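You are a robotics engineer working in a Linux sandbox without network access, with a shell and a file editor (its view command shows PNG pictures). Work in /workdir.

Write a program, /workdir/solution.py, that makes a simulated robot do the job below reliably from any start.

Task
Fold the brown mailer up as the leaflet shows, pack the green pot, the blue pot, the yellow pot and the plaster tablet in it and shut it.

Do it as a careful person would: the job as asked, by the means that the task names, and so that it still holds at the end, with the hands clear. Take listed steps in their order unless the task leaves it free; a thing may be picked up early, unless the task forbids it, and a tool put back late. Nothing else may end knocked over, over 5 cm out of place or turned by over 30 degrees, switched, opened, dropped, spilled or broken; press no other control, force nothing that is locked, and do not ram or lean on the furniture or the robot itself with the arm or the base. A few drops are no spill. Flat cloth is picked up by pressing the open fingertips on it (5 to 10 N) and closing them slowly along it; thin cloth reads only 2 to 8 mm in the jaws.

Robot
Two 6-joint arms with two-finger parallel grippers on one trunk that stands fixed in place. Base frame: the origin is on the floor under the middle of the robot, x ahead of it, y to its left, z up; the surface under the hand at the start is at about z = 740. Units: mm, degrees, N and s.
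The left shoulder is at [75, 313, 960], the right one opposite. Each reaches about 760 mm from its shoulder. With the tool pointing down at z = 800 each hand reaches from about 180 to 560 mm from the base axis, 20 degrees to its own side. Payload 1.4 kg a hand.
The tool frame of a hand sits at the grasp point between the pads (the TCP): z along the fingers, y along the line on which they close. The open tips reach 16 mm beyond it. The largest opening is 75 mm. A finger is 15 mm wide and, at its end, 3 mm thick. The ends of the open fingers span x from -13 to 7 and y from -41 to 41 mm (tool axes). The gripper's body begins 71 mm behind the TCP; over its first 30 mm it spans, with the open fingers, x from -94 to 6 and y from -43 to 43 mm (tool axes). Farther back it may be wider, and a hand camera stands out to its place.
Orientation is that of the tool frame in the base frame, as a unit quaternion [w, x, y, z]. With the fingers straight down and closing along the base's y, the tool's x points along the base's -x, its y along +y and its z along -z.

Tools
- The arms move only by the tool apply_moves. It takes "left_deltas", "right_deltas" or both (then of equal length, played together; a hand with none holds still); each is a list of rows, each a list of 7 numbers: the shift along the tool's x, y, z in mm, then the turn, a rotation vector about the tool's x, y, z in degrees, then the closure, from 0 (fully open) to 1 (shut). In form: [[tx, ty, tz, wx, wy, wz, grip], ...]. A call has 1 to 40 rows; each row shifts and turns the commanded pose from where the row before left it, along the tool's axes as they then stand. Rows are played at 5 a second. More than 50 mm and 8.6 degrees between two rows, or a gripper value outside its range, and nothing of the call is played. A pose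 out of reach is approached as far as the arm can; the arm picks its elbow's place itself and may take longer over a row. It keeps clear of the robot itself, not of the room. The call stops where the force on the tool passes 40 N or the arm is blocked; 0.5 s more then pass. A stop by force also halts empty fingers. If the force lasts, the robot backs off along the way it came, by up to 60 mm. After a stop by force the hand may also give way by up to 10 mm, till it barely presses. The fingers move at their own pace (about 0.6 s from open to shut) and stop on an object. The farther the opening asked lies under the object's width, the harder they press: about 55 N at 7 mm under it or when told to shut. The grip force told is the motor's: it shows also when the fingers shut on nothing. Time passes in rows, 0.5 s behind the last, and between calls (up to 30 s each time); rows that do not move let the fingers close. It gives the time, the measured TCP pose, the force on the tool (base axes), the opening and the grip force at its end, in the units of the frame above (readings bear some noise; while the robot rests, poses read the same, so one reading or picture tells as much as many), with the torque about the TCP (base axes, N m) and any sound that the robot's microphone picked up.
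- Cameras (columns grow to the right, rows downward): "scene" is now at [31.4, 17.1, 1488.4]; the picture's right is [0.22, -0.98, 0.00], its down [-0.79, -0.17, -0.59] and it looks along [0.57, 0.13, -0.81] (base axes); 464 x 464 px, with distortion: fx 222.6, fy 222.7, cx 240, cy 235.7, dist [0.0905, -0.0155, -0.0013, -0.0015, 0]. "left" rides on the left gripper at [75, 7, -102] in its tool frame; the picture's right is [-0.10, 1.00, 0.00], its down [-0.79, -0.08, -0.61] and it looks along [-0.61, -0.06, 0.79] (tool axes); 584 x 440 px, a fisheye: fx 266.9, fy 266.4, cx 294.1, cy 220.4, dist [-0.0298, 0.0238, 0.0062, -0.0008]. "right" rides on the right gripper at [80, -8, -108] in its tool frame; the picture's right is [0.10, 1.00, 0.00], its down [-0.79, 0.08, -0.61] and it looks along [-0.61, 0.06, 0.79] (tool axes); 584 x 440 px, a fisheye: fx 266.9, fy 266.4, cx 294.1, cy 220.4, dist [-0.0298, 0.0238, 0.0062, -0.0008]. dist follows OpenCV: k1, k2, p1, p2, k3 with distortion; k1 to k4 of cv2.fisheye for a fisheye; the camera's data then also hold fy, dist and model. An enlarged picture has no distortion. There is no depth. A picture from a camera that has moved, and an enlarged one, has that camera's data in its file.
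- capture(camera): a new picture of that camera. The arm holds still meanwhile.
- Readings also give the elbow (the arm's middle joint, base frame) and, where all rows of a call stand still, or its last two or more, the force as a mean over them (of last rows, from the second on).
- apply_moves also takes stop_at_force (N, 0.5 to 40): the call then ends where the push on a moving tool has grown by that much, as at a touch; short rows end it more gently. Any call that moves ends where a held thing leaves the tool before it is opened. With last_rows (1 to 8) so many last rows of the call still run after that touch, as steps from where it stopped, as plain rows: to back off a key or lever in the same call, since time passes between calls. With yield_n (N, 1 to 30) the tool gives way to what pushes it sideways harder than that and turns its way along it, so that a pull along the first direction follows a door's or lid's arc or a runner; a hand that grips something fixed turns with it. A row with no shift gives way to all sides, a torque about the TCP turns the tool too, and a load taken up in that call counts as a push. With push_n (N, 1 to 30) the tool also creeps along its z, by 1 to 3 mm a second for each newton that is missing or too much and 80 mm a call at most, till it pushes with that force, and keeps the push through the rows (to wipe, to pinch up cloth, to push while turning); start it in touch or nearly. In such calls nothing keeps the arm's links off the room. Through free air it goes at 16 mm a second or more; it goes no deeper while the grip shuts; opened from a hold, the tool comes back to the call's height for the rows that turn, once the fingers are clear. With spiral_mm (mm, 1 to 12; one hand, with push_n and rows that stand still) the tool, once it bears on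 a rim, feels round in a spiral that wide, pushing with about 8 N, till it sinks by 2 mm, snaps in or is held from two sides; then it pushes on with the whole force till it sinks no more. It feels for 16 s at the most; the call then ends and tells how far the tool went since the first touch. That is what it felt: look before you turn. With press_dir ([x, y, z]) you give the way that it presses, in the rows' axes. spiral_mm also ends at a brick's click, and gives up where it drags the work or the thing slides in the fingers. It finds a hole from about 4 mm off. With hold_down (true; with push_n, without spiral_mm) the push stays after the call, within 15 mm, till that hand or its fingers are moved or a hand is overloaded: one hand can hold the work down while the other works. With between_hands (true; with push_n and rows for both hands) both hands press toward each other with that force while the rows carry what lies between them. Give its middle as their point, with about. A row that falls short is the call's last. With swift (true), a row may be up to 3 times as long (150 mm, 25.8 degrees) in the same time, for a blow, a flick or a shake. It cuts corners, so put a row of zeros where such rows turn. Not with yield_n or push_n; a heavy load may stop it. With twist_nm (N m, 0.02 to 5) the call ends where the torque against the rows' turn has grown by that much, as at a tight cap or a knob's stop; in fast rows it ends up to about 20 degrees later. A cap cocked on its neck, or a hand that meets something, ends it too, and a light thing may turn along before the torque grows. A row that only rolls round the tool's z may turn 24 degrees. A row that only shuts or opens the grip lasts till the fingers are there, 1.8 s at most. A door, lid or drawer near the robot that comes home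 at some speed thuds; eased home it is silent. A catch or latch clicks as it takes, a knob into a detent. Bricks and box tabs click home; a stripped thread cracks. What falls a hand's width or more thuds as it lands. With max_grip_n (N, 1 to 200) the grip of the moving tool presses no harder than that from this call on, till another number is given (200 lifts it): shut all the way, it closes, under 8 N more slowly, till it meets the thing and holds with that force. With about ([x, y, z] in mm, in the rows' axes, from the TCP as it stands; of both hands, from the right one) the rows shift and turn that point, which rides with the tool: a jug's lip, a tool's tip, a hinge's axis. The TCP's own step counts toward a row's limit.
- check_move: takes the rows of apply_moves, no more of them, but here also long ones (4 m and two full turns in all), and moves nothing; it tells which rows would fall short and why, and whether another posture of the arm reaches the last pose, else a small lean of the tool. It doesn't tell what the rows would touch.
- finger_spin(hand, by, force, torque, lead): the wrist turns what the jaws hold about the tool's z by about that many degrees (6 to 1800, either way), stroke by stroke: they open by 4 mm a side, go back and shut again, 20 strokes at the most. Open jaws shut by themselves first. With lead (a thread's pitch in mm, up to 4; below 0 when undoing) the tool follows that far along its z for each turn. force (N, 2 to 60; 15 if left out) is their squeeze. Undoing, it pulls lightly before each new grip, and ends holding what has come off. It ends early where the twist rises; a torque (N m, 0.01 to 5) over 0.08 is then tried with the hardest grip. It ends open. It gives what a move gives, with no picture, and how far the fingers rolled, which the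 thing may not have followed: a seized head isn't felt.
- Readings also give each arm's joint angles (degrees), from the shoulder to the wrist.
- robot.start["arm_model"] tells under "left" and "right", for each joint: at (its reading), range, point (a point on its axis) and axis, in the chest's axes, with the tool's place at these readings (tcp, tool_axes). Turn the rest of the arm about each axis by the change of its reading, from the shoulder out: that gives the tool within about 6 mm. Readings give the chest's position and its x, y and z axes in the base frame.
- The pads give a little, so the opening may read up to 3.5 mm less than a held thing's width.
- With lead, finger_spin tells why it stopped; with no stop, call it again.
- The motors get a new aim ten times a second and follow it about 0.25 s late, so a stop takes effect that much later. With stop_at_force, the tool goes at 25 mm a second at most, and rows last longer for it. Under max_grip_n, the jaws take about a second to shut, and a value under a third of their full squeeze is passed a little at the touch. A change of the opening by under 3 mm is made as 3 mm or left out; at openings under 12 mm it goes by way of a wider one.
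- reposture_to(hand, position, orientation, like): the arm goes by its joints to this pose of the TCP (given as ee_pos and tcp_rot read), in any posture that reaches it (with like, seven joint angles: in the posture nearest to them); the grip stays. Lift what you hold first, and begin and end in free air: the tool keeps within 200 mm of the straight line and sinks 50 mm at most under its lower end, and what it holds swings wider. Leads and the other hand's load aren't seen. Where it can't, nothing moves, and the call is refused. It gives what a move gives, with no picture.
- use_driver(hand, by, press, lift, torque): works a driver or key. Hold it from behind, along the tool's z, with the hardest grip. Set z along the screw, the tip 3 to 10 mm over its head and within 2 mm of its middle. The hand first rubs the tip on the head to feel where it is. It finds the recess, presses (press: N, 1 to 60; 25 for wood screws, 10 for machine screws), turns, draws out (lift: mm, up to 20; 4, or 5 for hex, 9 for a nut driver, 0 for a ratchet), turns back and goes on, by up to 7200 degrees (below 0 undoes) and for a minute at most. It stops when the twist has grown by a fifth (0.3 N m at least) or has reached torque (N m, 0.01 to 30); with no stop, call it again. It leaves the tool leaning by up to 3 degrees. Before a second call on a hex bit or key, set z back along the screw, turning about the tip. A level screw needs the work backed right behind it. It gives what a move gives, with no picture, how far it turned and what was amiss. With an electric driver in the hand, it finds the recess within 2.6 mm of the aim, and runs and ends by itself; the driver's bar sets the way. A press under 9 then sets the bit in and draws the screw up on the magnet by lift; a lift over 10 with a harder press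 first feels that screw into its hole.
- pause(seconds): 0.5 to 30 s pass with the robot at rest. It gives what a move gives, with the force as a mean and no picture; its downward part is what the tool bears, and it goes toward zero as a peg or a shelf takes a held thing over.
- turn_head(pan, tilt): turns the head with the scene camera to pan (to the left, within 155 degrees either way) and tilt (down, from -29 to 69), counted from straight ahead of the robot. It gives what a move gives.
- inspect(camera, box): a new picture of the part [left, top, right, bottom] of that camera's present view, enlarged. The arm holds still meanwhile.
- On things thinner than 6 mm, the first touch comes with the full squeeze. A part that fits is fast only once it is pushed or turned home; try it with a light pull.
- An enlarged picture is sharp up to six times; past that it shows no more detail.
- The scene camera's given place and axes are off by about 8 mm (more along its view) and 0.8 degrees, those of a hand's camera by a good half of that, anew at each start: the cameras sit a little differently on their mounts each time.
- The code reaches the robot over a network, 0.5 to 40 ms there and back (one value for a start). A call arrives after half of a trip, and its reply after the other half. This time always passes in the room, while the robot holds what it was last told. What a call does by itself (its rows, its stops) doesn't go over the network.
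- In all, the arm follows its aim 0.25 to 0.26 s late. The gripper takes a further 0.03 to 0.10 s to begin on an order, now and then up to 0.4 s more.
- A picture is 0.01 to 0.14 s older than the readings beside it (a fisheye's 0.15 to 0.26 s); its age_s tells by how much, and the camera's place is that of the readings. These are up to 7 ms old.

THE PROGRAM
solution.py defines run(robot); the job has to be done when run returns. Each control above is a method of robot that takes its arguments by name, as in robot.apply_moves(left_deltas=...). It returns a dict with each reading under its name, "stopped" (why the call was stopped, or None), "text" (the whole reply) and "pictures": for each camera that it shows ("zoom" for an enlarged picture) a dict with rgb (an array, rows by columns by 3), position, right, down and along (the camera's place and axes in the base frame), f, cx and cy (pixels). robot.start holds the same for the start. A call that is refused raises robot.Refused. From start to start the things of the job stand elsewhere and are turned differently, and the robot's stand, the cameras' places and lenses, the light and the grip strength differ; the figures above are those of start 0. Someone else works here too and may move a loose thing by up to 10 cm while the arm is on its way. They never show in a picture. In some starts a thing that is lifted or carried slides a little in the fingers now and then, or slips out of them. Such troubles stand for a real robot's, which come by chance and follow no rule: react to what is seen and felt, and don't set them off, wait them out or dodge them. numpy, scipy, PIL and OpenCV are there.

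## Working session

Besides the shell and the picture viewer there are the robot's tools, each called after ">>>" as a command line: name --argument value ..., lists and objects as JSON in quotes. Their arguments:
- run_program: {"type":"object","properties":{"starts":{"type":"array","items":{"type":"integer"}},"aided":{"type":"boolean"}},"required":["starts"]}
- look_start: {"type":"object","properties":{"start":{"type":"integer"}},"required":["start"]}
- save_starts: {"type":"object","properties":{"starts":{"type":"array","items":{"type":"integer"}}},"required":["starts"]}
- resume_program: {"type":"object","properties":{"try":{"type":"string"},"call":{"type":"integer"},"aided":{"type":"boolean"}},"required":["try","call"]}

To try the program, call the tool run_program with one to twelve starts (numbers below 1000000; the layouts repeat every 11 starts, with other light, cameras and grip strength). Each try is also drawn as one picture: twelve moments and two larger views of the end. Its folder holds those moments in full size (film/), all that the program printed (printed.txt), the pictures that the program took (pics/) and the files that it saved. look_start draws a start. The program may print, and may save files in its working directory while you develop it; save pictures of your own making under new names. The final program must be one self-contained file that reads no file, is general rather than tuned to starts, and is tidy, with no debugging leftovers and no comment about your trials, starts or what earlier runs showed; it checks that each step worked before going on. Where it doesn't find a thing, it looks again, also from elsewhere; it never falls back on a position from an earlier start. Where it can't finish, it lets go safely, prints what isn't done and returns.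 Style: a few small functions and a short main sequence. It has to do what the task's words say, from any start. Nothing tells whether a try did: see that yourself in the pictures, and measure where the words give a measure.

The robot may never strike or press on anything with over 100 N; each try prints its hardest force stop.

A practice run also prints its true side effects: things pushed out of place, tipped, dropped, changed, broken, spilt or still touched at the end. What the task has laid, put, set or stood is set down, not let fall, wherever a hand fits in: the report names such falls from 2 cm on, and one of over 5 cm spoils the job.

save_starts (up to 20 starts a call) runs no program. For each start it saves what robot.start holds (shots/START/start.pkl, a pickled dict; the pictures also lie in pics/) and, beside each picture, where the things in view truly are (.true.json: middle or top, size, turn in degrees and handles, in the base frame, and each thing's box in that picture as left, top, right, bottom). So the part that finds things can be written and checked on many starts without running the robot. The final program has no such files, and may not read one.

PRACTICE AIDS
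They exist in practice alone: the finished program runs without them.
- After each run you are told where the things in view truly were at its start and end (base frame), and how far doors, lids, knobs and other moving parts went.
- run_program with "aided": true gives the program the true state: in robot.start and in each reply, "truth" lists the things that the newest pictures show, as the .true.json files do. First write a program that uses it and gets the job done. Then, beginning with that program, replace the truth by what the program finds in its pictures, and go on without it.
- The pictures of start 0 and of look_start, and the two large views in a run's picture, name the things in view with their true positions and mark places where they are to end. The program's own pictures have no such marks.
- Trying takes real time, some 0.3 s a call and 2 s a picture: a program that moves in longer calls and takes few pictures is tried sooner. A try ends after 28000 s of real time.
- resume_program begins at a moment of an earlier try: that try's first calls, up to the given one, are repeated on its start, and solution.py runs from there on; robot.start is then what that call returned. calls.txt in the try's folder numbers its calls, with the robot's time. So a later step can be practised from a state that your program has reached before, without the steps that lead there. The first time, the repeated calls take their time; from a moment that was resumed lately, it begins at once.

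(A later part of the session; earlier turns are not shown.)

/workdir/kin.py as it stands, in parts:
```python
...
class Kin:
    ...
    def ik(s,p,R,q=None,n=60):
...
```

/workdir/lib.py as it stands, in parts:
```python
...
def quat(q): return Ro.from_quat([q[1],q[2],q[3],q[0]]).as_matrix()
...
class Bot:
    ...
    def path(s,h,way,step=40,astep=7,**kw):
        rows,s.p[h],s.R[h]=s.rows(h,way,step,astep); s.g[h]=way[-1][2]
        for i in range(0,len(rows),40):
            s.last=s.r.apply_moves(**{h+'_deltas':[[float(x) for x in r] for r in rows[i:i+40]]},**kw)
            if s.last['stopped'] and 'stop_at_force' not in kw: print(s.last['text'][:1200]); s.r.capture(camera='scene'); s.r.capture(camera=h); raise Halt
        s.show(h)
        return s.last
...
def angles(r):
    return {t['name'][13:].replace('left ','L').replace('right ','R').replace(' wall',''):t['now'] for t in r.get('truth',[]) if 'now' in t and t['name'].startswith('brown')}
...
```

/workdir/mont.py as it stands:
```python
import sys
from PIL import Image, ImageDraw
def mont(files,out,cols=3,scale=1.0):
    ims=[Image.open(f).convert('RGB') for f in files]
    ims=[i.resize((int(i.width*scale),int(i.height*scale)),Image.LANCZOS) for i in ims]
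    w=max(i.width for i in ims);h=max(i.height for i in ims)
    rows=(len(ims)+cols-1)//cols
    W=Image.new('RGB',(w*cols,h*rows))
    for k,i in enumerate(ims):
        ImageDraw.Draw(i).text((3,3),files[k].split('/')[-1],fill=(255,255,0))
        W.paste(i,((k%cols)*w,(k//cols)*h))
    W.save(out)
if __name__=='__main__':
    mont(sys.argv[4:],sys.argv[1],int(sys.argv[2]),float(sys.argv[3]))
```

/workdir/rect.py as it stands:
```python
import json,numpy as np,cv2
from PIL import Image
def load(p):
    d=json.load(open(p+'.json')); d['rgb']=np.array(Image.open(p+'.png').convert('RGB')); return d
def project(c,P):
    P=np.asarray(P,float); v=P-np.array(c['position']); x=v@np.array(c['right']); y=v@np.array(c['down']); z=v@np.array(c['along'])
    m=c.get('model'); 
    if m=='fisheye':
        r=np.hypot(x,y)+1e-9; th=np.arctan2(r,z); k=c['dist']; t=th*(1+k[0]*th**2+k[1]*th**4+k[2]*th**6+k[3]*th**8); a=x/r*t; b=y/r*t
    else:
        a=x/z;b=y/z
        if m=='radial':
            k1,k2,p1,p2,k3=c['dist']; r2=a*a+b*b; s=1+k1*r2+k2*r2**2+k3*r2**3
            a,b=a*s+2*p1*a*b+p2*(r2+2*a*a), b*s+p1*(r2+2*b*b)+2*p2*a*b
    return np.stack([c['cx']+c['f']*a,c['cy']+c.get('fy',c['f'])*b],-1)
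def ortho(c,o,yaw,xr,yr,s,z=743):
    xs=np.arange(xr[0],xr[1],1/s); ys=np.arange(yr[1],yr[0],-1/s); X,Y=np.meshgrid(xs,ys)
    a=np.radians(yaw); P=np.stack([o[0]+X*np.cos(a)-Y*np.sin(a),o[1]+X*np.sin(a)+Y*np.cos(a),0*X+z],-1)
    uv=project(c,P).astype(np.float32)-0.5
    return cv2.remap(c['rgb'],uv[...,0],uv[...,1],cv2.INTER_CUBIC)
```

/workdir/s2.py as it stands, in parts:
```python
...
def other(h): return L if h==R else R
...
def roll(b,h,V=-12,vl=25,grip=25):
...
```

>>> run_program --starts '[0,1,8]' --aided true

```text
start 0: the program ran to its end; ended at 116 s after 69 calls; force stops 0; side effects: none; picture: runs/068_start0/film.png
truly, at the start (base frame, mm): brown mailer middle [416.0, 61.0, 741.0], turned -94.0 degrees; green pot middle [593.0, 257.0, 754.0], turned 108.0 degrees; brown mailer inside top [420.0, 60.0, 743.0], turned -94.0 degrees; blue pot middle [528.0, 335.0, 754.0], turned 101.0 degrees; yellow pot middle [586.0, -125.0, 754.0], turned 15.0 degrees; plaster tablet middle [559.0, -211.0, 750.0], turned -95.0 degrees; tall blue weir middle [500.0, -400.0, 784.0], turned -90.0 degrees; middle yellow weir middle [500.0, -440.0, 779.0], turned -90.0 degrees; trap lid middle [388.0, -595.0, 753.0], turned -90.0 degrees; low green weir middle [500.0, -360.0, 774.0], turned -90.0 degrees; trap tank middle [570.0, -609.0, 792.0], turned -90.0 degrees; brown mailer left inner wall middle [428.0, 246.0, 741.0], turned to 0.0 degrees (shut 90.0, open 0.0); brown mailer right inner wall middle [404.0, -125.0, 741.0], turned to 0.0 degrees (shut 90.0, open 0.0); brown mailer left wall top middle [426.0, 218.0, 741.0], turned to 0.0 degrees (shut 90.0, open 0.0); plate middle [680.0, 690.0, 831.0], turned 90.0 degrees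; brown mailer left front ear middle [351.0, 186.0, 741.0], turned to -0.0 degrees (shut 90.0, open 0.0)
truly, at the end (base frame, mm): brown mailer middle [416.0, 61.0, 741.0], turned -94.0 degrees; green pot middle [593.0, 257.0, 754.0], turned 108.0 degrees; brown mailer inside top [420.0, 60.0, 743.0], turned -94.0 degrees; blue pot middle [528.0, 335.0, 754.0], turned 101.0 degrees; yellow pot middle [586.0, -125.0, 754.0], turned 15.0 degrees; plaster tablet middle [559.0, -211.0, 750.0], turned -95.0 degrees; low green weir middle [500.0, -360.0, 774.0], turned -90.0 degrees; tall blue weir middle [500.0, -400.0, 784.0], turned -90.0 degrees; brown mailer left inner wall middle [428.0, 246.0, 741.0], turned to 0.0 degrees (shut 90.0, open 0.0); brown mailer left front ear middle [351.0, 186.0, 741.0], turned to -0.0 degrees (shut 90.0, open 0.0); brown mailer left wall top middle [426.0, 218.0, 741.0], turned to 0.0 degrees (shut 90.0, open 0.0); middle yellow weir middle [500.0, -440.0, 779.0], turned -90.0 degrees; brown mailer left outer wall middle [424.0, 189.0, 741.0], turned to -0.0 degrees (shut 90.0, open 0.0); brown mailer right inner wall middle [404.0, -125.0, 741.0], turned to 0.0 degrees (shut 90.0, open 0.0); brown mailer left back ear middle [497.0, 177.0, 741.0], turned to 0.0 degrees (shut 90.0, open 0.0); brown mailer right wall top middle [406.0, -97.0, 741.0], turned to 0.0 degrees (shut 90.0, open 0.0)
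truly, parts that move: brown mailer left inner wall turns from 90 (shut) to 0 (open) degrees: 0 at the start, 0 to 0 on the way, 0 at the end; brown mailer right inner wall turns from 90 (shut) to 0 (open) degrees: 0 at the start, 0 to 0 on the way, 0 at the end; brown mailer left wall top turns from 90 (shut) to 0 (open) degrees: 0 at the start, 0 to 0 on the way, 0 at the end; brown mailer left front ear turns from 90 (shut) to 0 (open) degrees: -0 at the start, -0 to -0 on the way, -0 at the end; brown mailer right wall top turns from 90 (shut) to 0 (open) degrees: 0 at the start, 0 to 0 on the way, 0 at the end; brown mailer right outer wall turns from 90 (shut) to 0 (open) degrees: -0 at the start, -0 to -0 on the way, -0 at the end; brown mailer right front ear turns from 90 (shut) to 0 (open) degrees: -0 at the start, -0 to -0 on the way, -0 at the end; brown mailer right back ear turns from 90 (shut) to 0 (open) degrees: 0 at the start, 0 to 0 on the way, 0 at the end
real 186.2595739364624 10:41:57

start 1: the program ran to its end; ended at 99 s after 69 calls; force stops 0; side effects: none; picture: runs/068_start1/film.png
truly, at the start (base frame, mm): brown mailer middle [437.0, 119.0, 741.0], turned -81.0 degrees; green pot middle [666.0, 391.0, 754.0], turned 88.0 degrees; brown mailer inside top [441.0, 119.0, 743.0], turned -81.0 degrees; blue pot middle [406.0, 400.0, 754.0], turned 85.0 degrees; yellow pot middle [614.0, -112.0, 754.0], turned -114.0 degrees; plaster tablet middle [485.0, -141.0, 750.0], turned -28.0 degrees; trap lid middle [438.0, -545.0, 753.0], turned -90.0 degrees; brown mailer left front ear middle [345.0, 226.0, 741.0], turned to -0.0 degrees (shut 90.0, open 0.0); brown mailer left wall top middle [411.0, 274.0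, 741.0], turned to 0.0 degrees (shut 90.0, open 0.0); brown mailer left inner wall middle [407.0, 302.0, 741.0], turned to 0.0 degrees (shut 90.0, open 0.0); middle yellow weir middle [550.0, -390.0, 779.0], turned -90.0 degrees; brown mailer left outer wall middle [416.0, 246.0, 741.0], turned to -0.0 degrees (shut 90.0, open 0.0); tall blue weir middle [550.0, -350.0, 784.0], turned -90.0 degrees; low green weir middle [550.0, -310.0, 774.0], turned -90.0 degrees; brown mailer front wall middle [363.0, 107.0, 741.0], turned to 0.0 degrees (shut 90.0, open 0.0); brown mailer left back ear middle [489.0, 250.0, 741.0], turned to 0.0 degrees (shut 90.0, open 0.0)
truly, at the end (base frame, mm): brown mailer middle [437.0, 119.0, 741.0], turned -81.0 degrees; green pot middle [666.0, 391.0, 754.0], turned 88.0 degrees; brown mailer inside top [441.0, 119.0, 743.0], turned -81.0 degrees; blue pot middle [406.0, 400.0, 754.0], turned 85.0 degrees; yellow pot middle [614.0, -112.0, 754.0], turned -114.0 degrees; plaster tablet middle [485.0, -141.0, 750.0], turned -28.0 degrees; brown mailer left inner wall middle [407.0, 302.0, 741.0], turned to 0.0 degrees (shut 90.0, open 0.0); brown mailer left wall top middle [411.0, 274.0, 741.0], turned to 0.0 degrees (shut 90.0, open 0.0); brown mailer left front ear middle [345.0, 226.0, 741.0], turned to -0.0 degrees (shut 90.0, open 0.0); brown mailer left outer wall middle [416.0, 246.0, 741.0], turned to -0.0 degrees (shut 90.0, open 0.0); tall blue weir middle [550.0, -350.0, 784.0], turned -90.0 degrees; brown mailer left back ear middle [489.0, 250.0, 741.0], turned to 0.0 degrees (shut 90.0, open 0.0); low green weir middle [550.0, -310.0, 774.0], turned -90.0 degrees; middle yellow weir middle [550.0, -390.0, 779.0], turned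 -90.0 degrees; brown mailer front wall middle [363.0, 107.0, 741.0], turned to 0.0 degrees (shut 90.0, open 0.0); trap lid middle [438.0, -545.0, 753.0], turned -90.0 degrees
truly, parts that move: brown mailer left front ear turns from 90 (shut) to 0 (open) degrees: -0 at the start, -0 to -0 on the way, -0 at the end; brown mailer left wall top turns from 90 (shut) to 0 (open) degrees: 0 at the start, 0 to 0 on the way, 0 at the end; brown mailer left inner wall turns from 90 (shut) to 0 (open) degrees: 0 at the start, 0 to 0 on the way, 0 at the end; brown mailer left outer wall turns from 90 (shut) to 0 (open) degrees: -0 at the start, -0 to -0 on the way, -0 at the end; brown mailer front wall turns from 90 (shut) to 0 (open) degrees: 0 at the start, 0 to 0 on the way, 0 at the end; brown mailer left back ear turns from 90 (shut) to 0 (open) degrees: 0 at the start, 0 to 0 on the way, 0 at the end; brown mailer back wall turns from 90 (shut) to 0 (open) degrees: -0 at the start, -0 to -0 on the way, -0 at the end; brown mailer left lid wing turns from 90 (shut) to 0 (open) degrees: 0 at the start, 0 to 0 on the way, 0 at the end
real 164.85187315940857 10:41:35

start 8: the program ran to its end; ended at 93 s after 69 calls; force stops 0; side effects: none; picture: runs/068_start8/film.png
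truly, at the start (base frame, mm): brown mailer middle [362.0, 94.0, 741.0], turned -127.0 degrees; green pot middle [274.0, 293.0, 754.0], turned 148.0 degrees; brown mailer inside top [365.0, 92.0, 743.0], turned -127.0 degrees; blue pot middle [394.0, 297.0, 754.0], turned 88.0 degrees; yellow pot middle [589.0, -264.0, 754.0], turned 10.0 degrees; plaster tablet middle [337.0, -213.0, 750.0], turned 156.0 degrees; brown mailer right wall top middle [267.0, -33.0, 741.0], turned to 0.0 degrees (shut 90.0, open 0.0); brown mailer right inner wall middle [251.0, -55.0, 741.0], turned to 0.0 degrees (shut 90.0, open 0.0); brown mailer right outer wall middle [285.0, -9.0, 741.0], turned to -0.0 degrees (shut 90.0, open 0.0); brown mailer right back ear middle [348.0, -47.0, 741.0], turned to 0.0 degrees (shut 90.0, open 0.0); brown mailer right front ear middle [231.0, 41.0, 741.0], turned to -0.0 degrees (shut 90.0, open 0.0); brown mailer left front ear middle [375.0, 235.0, 741.0], turned to -0.0 degrees (shut 90.0, open 0.0); brown mailer right lid wing middle [415.0, -83.0, 741.0], turned to 0.0 degrees (shut 90.0, open 0.0); brown mailer front wall middle [302.0, 138.0, 741.0], turned to 0.0 degrees (shut 90.0, open 0.0); brown mailer back wall middle [422.0, 50.0, 741.0], turned to -0.0 degrees (shut 90.0, open 0.0); brown mailer left outer wall middle [439.0, 198.0, 741.0], turned to -0.0 degrees (shut 90.0, open 0.0)
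truly, at the end (base frame, mm): brown mailer middle [362.0, 94.0, 741.0], turned -127.0 degrees; green pot middle [274.0, 293.0, 754.0], turned 148.0 degrees; brown mailer inside top [365.0, 92.0, 743.0], turned -127.0 degrees; blue pot middle [394.0, 297.0, 754.0], turned 88.0 degrees; yellow pot middle [589.0, -264.0, 754.0], turned 10.0 degrees; plaster tablet middle [337.0, -213.0, 750.0], turned 156.0 degrees; low green weir middle [450.0, -360.0, 774.0], turned -90.0 degrees; tall blue weir middle [450.0, -400.0, 784.0], turned -90.0 degrees; brown mailer left front ear middle [375.0, 235.0, 741.0], turned to -0.0 degrees (shut 90.0, open 0.0); middle yellow weir middle [450.0, -440.0, 779.0], turned -90.0 degrees; brown mailer left wall top middle [456.0, 221.0, 741.0], turned to 0.0 degrees (shut 90.0, open 0.0); brown mailer left inner wall middle [472.0, 243.0, 741.0], turned to 0.0 degrees (shut 90.0, open 0.0); brown mailer left outer wall middle [439.0, 198.0, 741.0], turned to -0.0 degrees (shut 90.0, open 0.0); brown mailer front wall middle [302.0, 138.0, 741.0], turned to 0.0 degrees (shut 90.0, open 0.0); brown mailer left back ear middle [492.0, 148.0, 741.0], turned to 0.0 degrees (shut 90.0, open 0.0); brown mailer right lid wing middle [415.0, -83.0, 741.0], turned to 0.0 degrees (shut 90.0, open 0.0)
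truly, parts that move: brown mailer right wall top turns from 90 (shut) to 0 (open) degrees: 0 at the start, 0 to 0 on the way, 0 at the end; brown mailer right inner wall turns from 90 (shut) to 0 (open) degrees: 0 at the start, 0 to 0 on the way, 0 at the end; brown mailer right outer wall turns from 90 (shut) to 0 (open) degrees: -0 at the start, -0 to -0 on the way, -0 at the end; brown mailer right back ear turns from 90 (shut) to 0 (open) degrees: 0 at the start, 0 to 0 on the way, 0 at the end; brown mailer right front ear turns from 90 (shut) to 0 (open) degrees: -0 at the start, -0 to -0 on the way, -0 at the end; brown mailer left front ear turns from 90 (shut) to 0 (open) degrees: -0 at the start, -0 to -0 on the way, -0 at the end; brown mailer right lid wing turns from 90 (shut) to 0 (open) degrees: 0 at the start, 0 to 0 on the way, 0 at the end; brown mailer front wall turns from 90 (shut) to 0 (open) degrees: 0 at the start, 0 to 0 on the way, 0 at the end
real 158.85134720802307 10:41:31
```

```bash
cd /workdir; ls runs | tail -4; tail -n 2 runs/06[89]*/printed.txt runs/07*/printed.txt
```

```text
067_start0
068_start0
068_start1
068_start8
==> runs/068_start0/printed.txt <==
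real 186.2595739364624 10:41:57

==> runs/068_start1/printed.txt <==
real 164.85187315940857 10:41:35

==> runs/068_start8/printed.txt <==
real 158.85134720802307 10:41:31tail: cannot open 'runs/07*/printed.txt' for reading: No such file or directory
```

```bash
cd /workdir; python3 mont.py m.png 4 0.68 $(for s in 0 1 8; do ls runs/068_start$s/pics/*left.png | sed -n '2p;6p'; ls runs/068_start$s/pics/*right.png | sed -n '3p;9p'; done); cat runs/068_start1/pics/$(ls runs/068_start1/pics | grep left.json | head -1)
```

```text
{"position": [215.2, 270.1, 1131.1], "right": [0.0974, 0.9952, -0.0055], "down": [0.7858, -0.0735, 0.6141], "along": [0.6108, -0.0641, -0.7892], "f": 266.9, "cx": 294.1, "cy": 220.4, "fy": 266.4, "dist": [-0.0298, 0.0238, 0.0062, -0.0008], "model": "fisheye", "age_s": 0.216}
```

View /workdir/m.png

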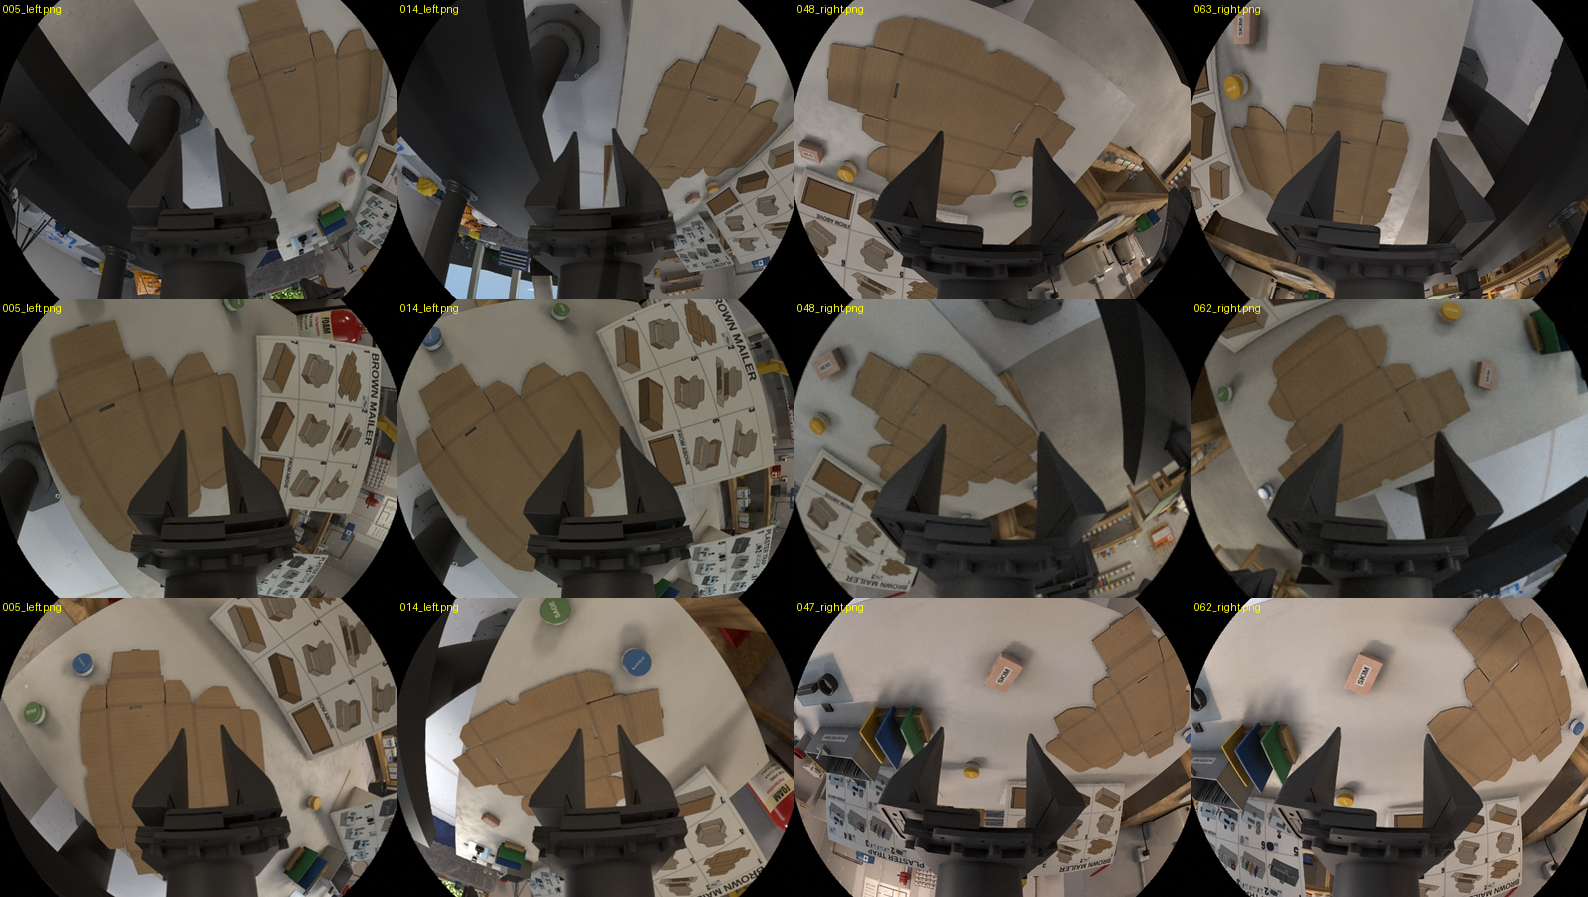

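```bash
cd /workdir; cut -c1-200 runs/068_start8/printed.txt | head; cut -c1-200 runs/068_start0/printed.txt | head -5; python3 - <<'EOF'
import pickle,numpy as np
from kin import Kin
from lib import *
for s in(0,1,8):
    st,out=pickle.load(open(f'runs/068_start{s}/calib.pkl','rb'))
    print(s,st['chest position'],[st['pictures'][h]['position'] for h in('left','right')],st['left_ee_pos'],st['right_ee_pos'])
    for h,r,q in out[:32:5]:
        c=r['pictures'][h]; Rt=quat(r[h+'_tcp_rot']); print(h,np.array(r[h+'_joint angles'])[[0,1,3,4,5,6]]-q,Rt.T@(np.array(c['position'])-r[h+'_ee_pos']),np.round(Rt.T@c['along']*100,1),c['age_s'])
print(st['arm_model']['right']); print({k:v for k,v in st.items() if k not in('pictures','arm_model','text','truth')})
EOF
```

```text
real 158.85134720802307 10:41:31
real 186.2595739364624 10:41:57
0 [-0.2, 0.0, 959.8] [array([ 222.2,  561.7, 1054.5]), array([ 202.3, -445.3, 1081.9])] [297.7, 556.1, 953.1] [281.1, -437.7, 973.8]Traceback (most recent call last):
  File "<stdin>", line 8, in <module>
KeyError: 'left_tcp_rot'
```

```bash
cd /workdir; python3 - <<'EOF'
import pickle,numpy as np
st,out=pickle.load(open(f'runs/068_start8/calib.pkl','rb'))
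print(out[0][1].keys(), out[0][1]['pictures']['left'].keys())
print(st['arm_model']['right']); print({k:v for k,v in st.items() if k not in('pictures','arm_model','text','truth')})
print([t['name'] for t in st['truth']])
EOF
cat runs/068_start8/calls.txt | head -8
```

```text
dict_keys(['stopped', 'taken', 'truth', 'pictures']) dict_keys(['position', 'right', 'down', 'along', 'f', 'cx', 'cy', 'fy', 'dist', 'model', 'age_s', 'rgb'])
{'at': [45.0, 18.91, 0.0, 88.95, 72.18, 90.32, 44.75], 'range': [[-148.0, 173.0], [-88.0, 118.0], [0.0, 0.0], [2.0, 175.0], [-88.0, 88.0], [2.0, 178.0], [-118.0, 118.0]], 'point': [[60.0, -300.0, -40.9], [74.1, -285.8, 0.0], [74.1, -285.8, 0.0], [134.6, -225.4, 249.8], [312.5, -47.5, 231.7], [340.4, -19.6, 157.7], [312.6, -47.7, 122.4]], 'axis': [[0.0, 0.0, 1.0], [-0.7071, 0.7072, 0.0], [0.0, 0.0, 0.0], [-0.7071, 0.7072, 0.0], [-0.7071, 0.7072, 0.0], [-0.7072, -0.7071, 0.0008], [0.0035, -0.0045, -1.0]], 'slides': [False, False, False, False, False, False, False], 'tcp': [269.1, -48.5, -8.7], 'tool_axes': [[-1.0, -0.0043, -0.0034], [-0.0043, 1.0, -0.0046], [0.0035, -0.0045, -1.0]]}
{'stopped': None, 'clock': 0.0, 'left_ee_pos': [316.5, 234.3, 990.9], 'left_tcp_rot': [0.001, 0.005, 1.0, -0.002], 'left_ft_force': [0.0, 0.6, 0.1], 'left_wrist_torque': [0.03, 0.0, 0.02], 'left_grip_width': 75.0, 'left_finger_force': 0.1, 'left_joint angles': [12.3, 7.6, 0.0, 93.9, 78.3, 89.8, 11.8], 'left_elbow': [114.0, 288.0, 1222.0], 'right_ee_pos': [269.2, -48.3, 951.3], 'right_tcp_rot': [0.002, -0.002, 1.0, -0.003], 'right_ft_force': [0.1, -0.1, -0.7], 'right_wrist_torque': [-0.01, -0.02, -0.01], 'right_grip_width': 75.0, 'right_finger_force': 0.2, 'right_joint angles': [45.0, 18.9, 0.0, 89.0, 72.2, 90.3, 44.8], 'right_elbow': [135.0, -224.8, 1210.1], 'chest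 position': [0.1, 0.0, 960.2], 'chest axes': [[1.0, 0.0, 0.0], [0.0, 1.0, 0.0], [0.0, 0.0, 1.0]], 'head pan, tilt': [3.5, 61.4]}
['brown mailer', 'green pot', 'brown mailer inside', 'blue pot', 'yellow pot', 'plaster tablet', 'brown mailer right wall top', 'brown mailer right inner wall', 'brown mailer right outer wall', 'brown mailer right back ear', 'brown mailer right front ear', 'brown mailer left front ear', 'brown mailer right lid wing', 'brown mailer front wall', 'brown mailer back wall', 'brown mailer left outer wall']
1 2.8 s apply_moves
2 4.1 s apply_moves
3 9.6 s apply_moves
4 9.9 s capture
5 11.5 s apply_moves
6 11.8 s capture
7 13.1 s apply_moves
8 13.4 s capture
```

```bash
cd /workdir; python3 - <<'EOF'
import pickle,numpy as np
from kin import Kin
from lib import *
for s in(0,1,8):
    st,out=pickle.load(open(f'runs/068_start{s}/calib.pkl','rb'))
    for h,r,q in out[:32:5]:
        k=Kin(st,h); c0=st['pictures'][h]; C=lambda c:np.array([c['right'],c['down'],c['along']]).T
        R0=quat(st[h+'_tcp_rot']); cp=R0.T@(np.array(c0['position'])-st[h+'_ee_pos']); CR=R0.T@C(c0)
        c=r['pictures'][h]; Rt=C(c)@CR.T; p=np.array(c['position'])-Rt@cp; q1=k.ik(p,Ro.from_matrix(Rt).as_matrix(),q)[0]
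        a=np.array(c['along']); print(s,h,cp,q1-q,np.array(c['position'])+a*(740-c['position'][2])/a[2])
EOF
```

```text
0 left [  75.3    7.7 -101.4] [-0.4  0.5 -0.5  0.7 -0.5  0.2] [226.6  87.3 740. ]
0 left [  75.3    7.7 -101.4] [-0.2 -0.8  0.3 -0.  -0.4 -0.4] [ 418.1 -154.5  740. ]
0 left [  75.3    7.7 -101.4] [-0.1 -1.2  1.3 -0.9  0.2 -0.3] [ 409.1 -134.2  740. ]
0 left [  75.3    7.7 -101.4] [ 0.3  0.5 -0.5  0.6 -0.5  0.6] [248.6 144.9 740. ]
0 right [  79.6   -8.6 -107.4] [-0.3  0.8 -0.1  0.  -0.6 -0.4] [535.6 110.5 740. ]
0 right [  79.6   -8.6 -107.4] [ 0.1  1.4 -0.9  0.7  0.5 -0.4] [520.4  74.4 740. ]
0 right [  79.6   -8.6 -107.4] [ 0.   0.8 -0.   0.2  0.7  0.2] [556.5 175.1 740. ]
1 left [  79.7    8.  -107.7] [-0.  -0.6 -0.2  0.3 -0.6  0.6] [555.9 115.3 740. ]
1 left [  79.7    8.  -107.7] [ 0.2  0.9 -0.3  0.6  0.2  0.4] [501.4  46.1 740. ]
1 left [  79.7    8.  -107.7] [-0.1 -1.   1.2 -0.8 -0.4 -0.5] [529.3  54.6 740. ]
1 left [  79.7    8.  -107.7] [-0.2  0.5 -0.   0.3 -0.5 -0.2] [568.5 110.8 740. ]
1 right [  79.7   -8.5 -107. ] [-0.1 -1.4  1.6 -0.8  0.5 -0.5] [389.3 186.2 740. ]
1 right [  79.7   -8.5 -107. ] [ 0.3  0.6  0.4 -0.   0.6  0.4] [391.  146.5 740. ]
1 right [  79.7   -8.5 -107. ] [ 0.3  1.  -0.5  0.4  0.5 -0.2] [462.  147.8 740. ]
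8 left [  80.2    7.5 -107.4] [ 0.  -0.6 -0.5  0.7 -0.7  0.7] [460.4  28.9 740. ]
8 left [  80.2    7.5 -107.4] [ 0.   0.8 -0.8  1.1 -0.5  0.7] [492.8 -23.9 740. ]
8 left [  80.2    7.5 -107.4] [ 0.1  0.4 -0.5  0.9  0.2 -0.3] [436.1 182.2 740. ]
8 left [  80.2    7.5 -107.4] [-0.2  0.5 -0.3  0.9 -0.5  0.7] [534.8  13.8 740. ]
8 right [  79.    -7.5 -107.3] [-0.2 -0.7  1.  -0.1  0.4  0.6] [276.4 550.  740. ]
8 right [  79.    -7.5 -107.3] [ 0.3 -0.8  1.1 -1.   0.3  0.4] [ 490.5 -240.8  740. ]
8 right [  79.    -7.5 -107.3] [-0.1  0.7 -0.5  0.1 -0.2 -0.2] [ 355.7 -271.2  740. ]
```

```bash
cd /workdir; ls runs/045_start0/pics/*.png runs/046_start0/pics/*.png runs/058_start0/pics/*.png | sed 's/runs.//; s/_start0.pics//; s/.png//' | tr '\n' ' '
```

```text
045/098_scene 045/103_right 045/106_right 045/108_right 045/112_right 045/114_right 045/118_right 045/120_right 045/123_right 045/128_right 045/131_right 045/136_right 045/141_scene 045/144_right 045/149_scene 045/152_left 045/156_left 045/158_left 045/161_left 045/163_left 045/167_left 045/169_left 045/172_left 046/148_right 046/153_scene 046/156_left 046/160_left 046/162_left 046/165_left 046/167_left 046/171_left 046/173_left 046/176_left 046/180_left 046/182_left 046/185_left 046/188_left 046/191_left 046/194_scene 046/197_right 046/206_scene 058/204_scene 058/207_right 058/215_scene 058/216_zoom 058/217_scene 058/218_zoom 058/222_left 058/225_left 058/229_left 058/236_scene 058/237_zoom 058/238_scene 058/239_zoom 
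```

```bash
cd /workdir; f(){ echo runs/${1%/*}_start0/pics/${1#*/}.png; }; python3 mont.py m.png 3 0.9 $(for x in 045/103_right 045/114_right 045/128_right 046/156_left 046/167_left 046/180_left 046/197_right 058/207_right 058/222_left; do f $x; done)
```

```text
(no output)
```

View /workdir/m.png

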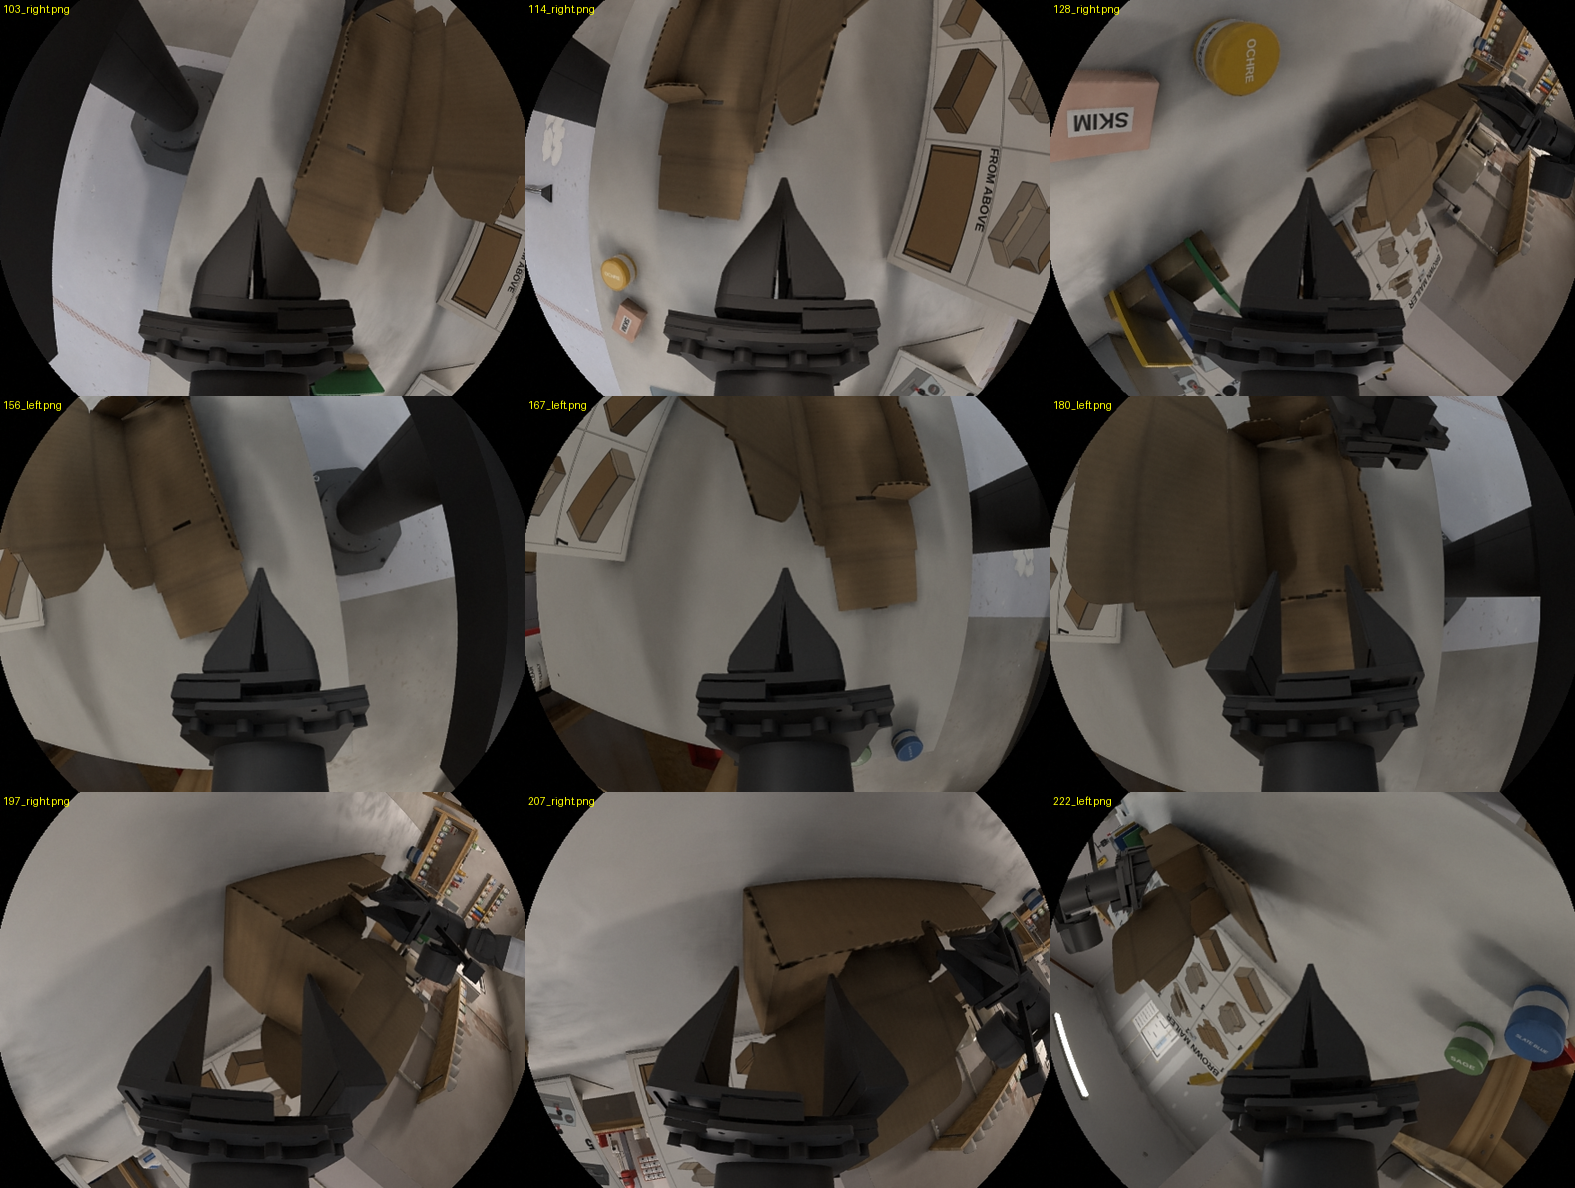

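```bash
mkdir -p /workdir/src; cd /workdir; cat > src/a_geom.py <<'EOF'
import time

import cv2
import numpy as np
from scipy.spatial.transform import Rotation

L, R = 'left', 'right'
SIGN = {L: -1, R: 1}
OTHER = {L: R, R: L}
X, Y, Z = np.eye(3)


# ---------------------------------------------------------------- geometry

def vec(*a):
    return np.array(a, float).ravel()


def unit(v):
    return v / np.linalg.norm(v, axis=-1, keepdims=True)


def turn(*rotvec):
    """The rotation matrix of a rotation vector in degrees."""
    return cv2.Rodrigues(np.radians(vec(*rotvec)))[0]


def rotvec(Q):
    return np.degrees(Rotation.from_matrix(Q).as_rotvec())


def heading(deg):
    return vec(np.cos(np.radians(deg)), np.sin(np.radians(deg)), 0)


def bearing(v):
    return np.degrees(np.arctan2(v[1], v[0]))


def wrap(deg, period=360):
    return (deg + period / 2) % period - period / 2


class Pose:
    """A rigid motion; calling it maps points."""

    def __init__(self, p=(0, 0, 0), Q=np.eye(3)):
        self.p, self.Q = vec(*p), Q

    def __call__(self, P):
        return np.asarray(P, float) @ self.Q.T + self.p

    def __matmul__(self, other):
        return Pose(self(other.p), self.Q @ other.Q)

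    def inv(self):
        return Pose(-self.Q.T @ self.p, self.Q.T)

    def moved(self, d, about):
        """Shifted by d[:3] and turned by d[3:] about a point."""
        Q = turn(d[3:])
        return Pose(about + Q @ (self.p - about) + d[:3], Q @ self.Q)
EOF
cat > src/b_card.py <<'EOF'
from a_geom import *

# ---------------------------------------------------------------- the mailer
# Its frame: origin on the table under the middle of the base, u to the right, v towards the lid, z up.

def both_sides(points):
    return points + [(-u, v) for u, v in points[::-1]]


def make_panels():
    """name: (parent, a point of the hinge, the way out from the hinge, outline in the flat blank)"""
    panels = {
        'base': (None, (0, 0), (0, 0), both_sides([(103.3, -49.2), (103.3, 49)])),
        'front': ('base', (0, -49.2), (0, -1), both_sides([(2, -89), (8, -92), (11, -100), (99.7, -100), (99.7, -49.2)])),
        'back': ('base', (0, 49), (0, 1), both_sides([(99.7, 49), (99.7, 100.3)])),
        'lid': ('back', (0, 100.3), (0, 1), both_sides([(91.7, 100.3), (91.7, 194.4)])),
        'flap': ('lid', (0, 194.4), (0, 1), both_sides([(87, 194.4), (87, 219), (84, 229), (77, 236), (67, 239)]))}
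    ear = [(99.7, 51), (140, 51), (144.5, 55), (144.5, 82), (120, 97), (99.7, 98)]
    for h, s in SIGN.items():
        for name, parent, u, outline in (
                ('front ear', 'front', 99.7, [(u, -v) for u, v in ear]),
                ('back ear', 'back', 99.7, ear),
                ('outer', 'base', 103.3, [(103.3, -50), (154.5, -50), (154.5, 50), (103.3, 50)]),
                ('top', h + ' outer', 154.5, [(154.5, -46), (161.2, -46), (161.2, 46), (154.5, 46)]),
                ('inner', h + ' top', 161.2, [(161.2, -46), (210, -43.5), (210, -10), (212.5, -10),
                                              (212.5, 10), (210, 10), (210, 43.5), (161.2, 46)]),
                ('wing', 'lid', 91.7, [(91.7, 102), (107, 107), (121, 118), (130, 131), (133, 142), (133, 172), (91.7, 188)])):
            panels[f'{h} {name}'] = (parent, (s * u, 0), (s, 0), [(s * a, b) for a, b in outline])
    return panels


PANELS = make_panels()
NAMES = list(PANELS)
OUTLINES = [np.c_[p[3], np.zeros(len(p[3]))] for p in PANELS.values()]


def make_tables():
    """Which hinges move each panel, a map of the flat blank, and samples of the panels' edges."""
    chain, chart, edges = np.eye(len(NAMES)), np.full((400, 480), 255, np.uint8), []
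    for k, (parent, _, _, _) in enumerate(PANELS.values()):
        if parent:
            chain[k] += chain[NAMES.index(parent)]
        P = OUTLINES[k]
        cv2.fillPoly(chart, [np.int32((P[:, :2] + (240, 130)) * 8)], k, shift=3)
        sense = np.sign(np.cross(P, np.roll(P, -1, 0))[:, 2].sum())
        for a, b in zip(P, np.roll(P, -1, 0)):
            n = round(np.linalg.norm(b - a) / 5)
            edges += [(k, *(a + (b - a) * (i + .5) / n), *(sense * unit(b - a))) for i in range(n)]
    edges = np.array(edges)
    return chain, chart, edges[:, 0].astype(int), edges[:, 1:4], edges[:, 4:]


CHAIN, CHART, EDGE_PANEL, EDGE_POINT, EDGE_WAY = make_tables()


def panel_at(flat):
    """The index of the panel at points of the flat blank, 255 for none."""
    i = np.clip(np.rint(flat[..., :2] + (240, 130)), 0, (479, 399)).astype(int)
    return CHART[i[..., 1], i[..., 0]]


EDGE_NEXT = panel_at(EDGE_POINT + 1.6 * np.cross(EDGE_WAY, Z))


class Mailer:
    """Where the mailer lies and how far each hinge is folded."""

    def __init__(self, pose, angles=None):
        self.pose, self.angles = pose, dict(dict.fromkeys(NAMES, 0.), **(angles or {}))

    def copy(self, angles=None):
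        return Mailer(self.pose, dict(self.angles, **(angles or {})))

    def panels(self):
        """The pose of each panel: from the flat blank to the room."""
        poses = {}
        for name, (parent, point, way, _) in PANELS.items():
            Q, p = turn(np.cross([*way, 0], Z) * self.angles[name]), vec(*point, 0)
            poses[name] = poses[parent] @ Pose(p - Q @ p, Q) if parent else self.pose @ Pose((0, 0, 1.5))
        return list(poses.values())
EOF
cat > t1.py <<'EOF'
import sys; sys.path.insert(0,'src')
from b_card import *
import pickle
for s in(0,1,8):
    st,out=pickle.load(open(f'runs/068_start{s}/calib.pkl','rb'))
    for cam in(L,R,'scene'):
        W=[]
        for h,r,q in out:
            if h!=cam: continue
            x=np.log(cv2.blur(r['pictures'][h]['rgb'].astype(np.float32),(5,5))[::4,::4].reshape(-1,3)+6); t=np.c_[x[:,0]-x[:,1],x[:,1]-x[:,2]]
            m=(x[:,1]>np.log(95))&(abs(t).max(1)<.2); w=np.median(t[m],0)
            c=(x[:,1]>np.log(50))&(abs(t-w-(.24,.33)).max(1)<.12); W.append([*w,*np.median(t[c]-w,0),np.exp(np.median(x[m,1])),np.exp(np.median(x[c,1]))])
        print(s,cam,np.round(np.mean(W,0),3),np.round(np.std(W,0),3))
print(len(EDGE_POINT))
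EOF
python3 t1.py
```

```text
0 left [2.30000e-02 4.20000e-02 1.65000e-01 2.42000e-01 1.30152e+02 8.59170e+01] [0.006 0.007 0.005 0.006 4.317 2.65 ]
0 right [5.80000e-02 5.70000e-02 1.56000e-01 2.31000e-01 1.35876e+02 9.23910e+01] [0.008 0.008 0.007 0.006 3.535 3.132]
0 scene [4.1000e-02 2.8000e-02 1.5600e-01 2.7900e-01 1.2252e+02 8.9280e+01] [0. 0. 0. 0. 0. 0.]
1 left [2.80000e-02 9.40000e-02 1.65000e-01 2.43000e-01 1.32009e+02 8.32260e+01] [4.000e-03 6.000e-03 4.000e-03 6.000e-03 6.249e+00 3.818e+00]
1 right [1.00000e-02 5.80000e-02 1.71000e-01 2.49000e-01 1.26954e+02 8.25300e+01] [0.012 0.013 0.012 0.012 5.967 3.263]
1 scene [3.5000e-02 9.7000e-02 1.6600e-01 2.9300e-01 1.2964e+02 9.1280e+01] [0. 0. 0. 0. 0. 0.]
8 left [7.20000e-02 1.06000e-01 1.66000e-01 2.35000e-01 1.46181e+02 1.00036e+02] [2.000e-03 4.000e-03 3.000e-03 6.000e-03 5.070e+00 3.538e+00]
8 right [7.60000e-02 6.20000e-02 1.73000e-01 2.47000e-01 1.54440e+02 1.06009e+02] [7.000e-03 9.000e-03 5.000e-03 6.000e-03 8.801e+00 4.947e+00]
8 scene [6.3000e-02 9.3000e-02 1.7000e-01 2.7600e-01 1.3652e+02 1.0068e+02] [0. 0. 0. 0. 0. 0.]
1049
```

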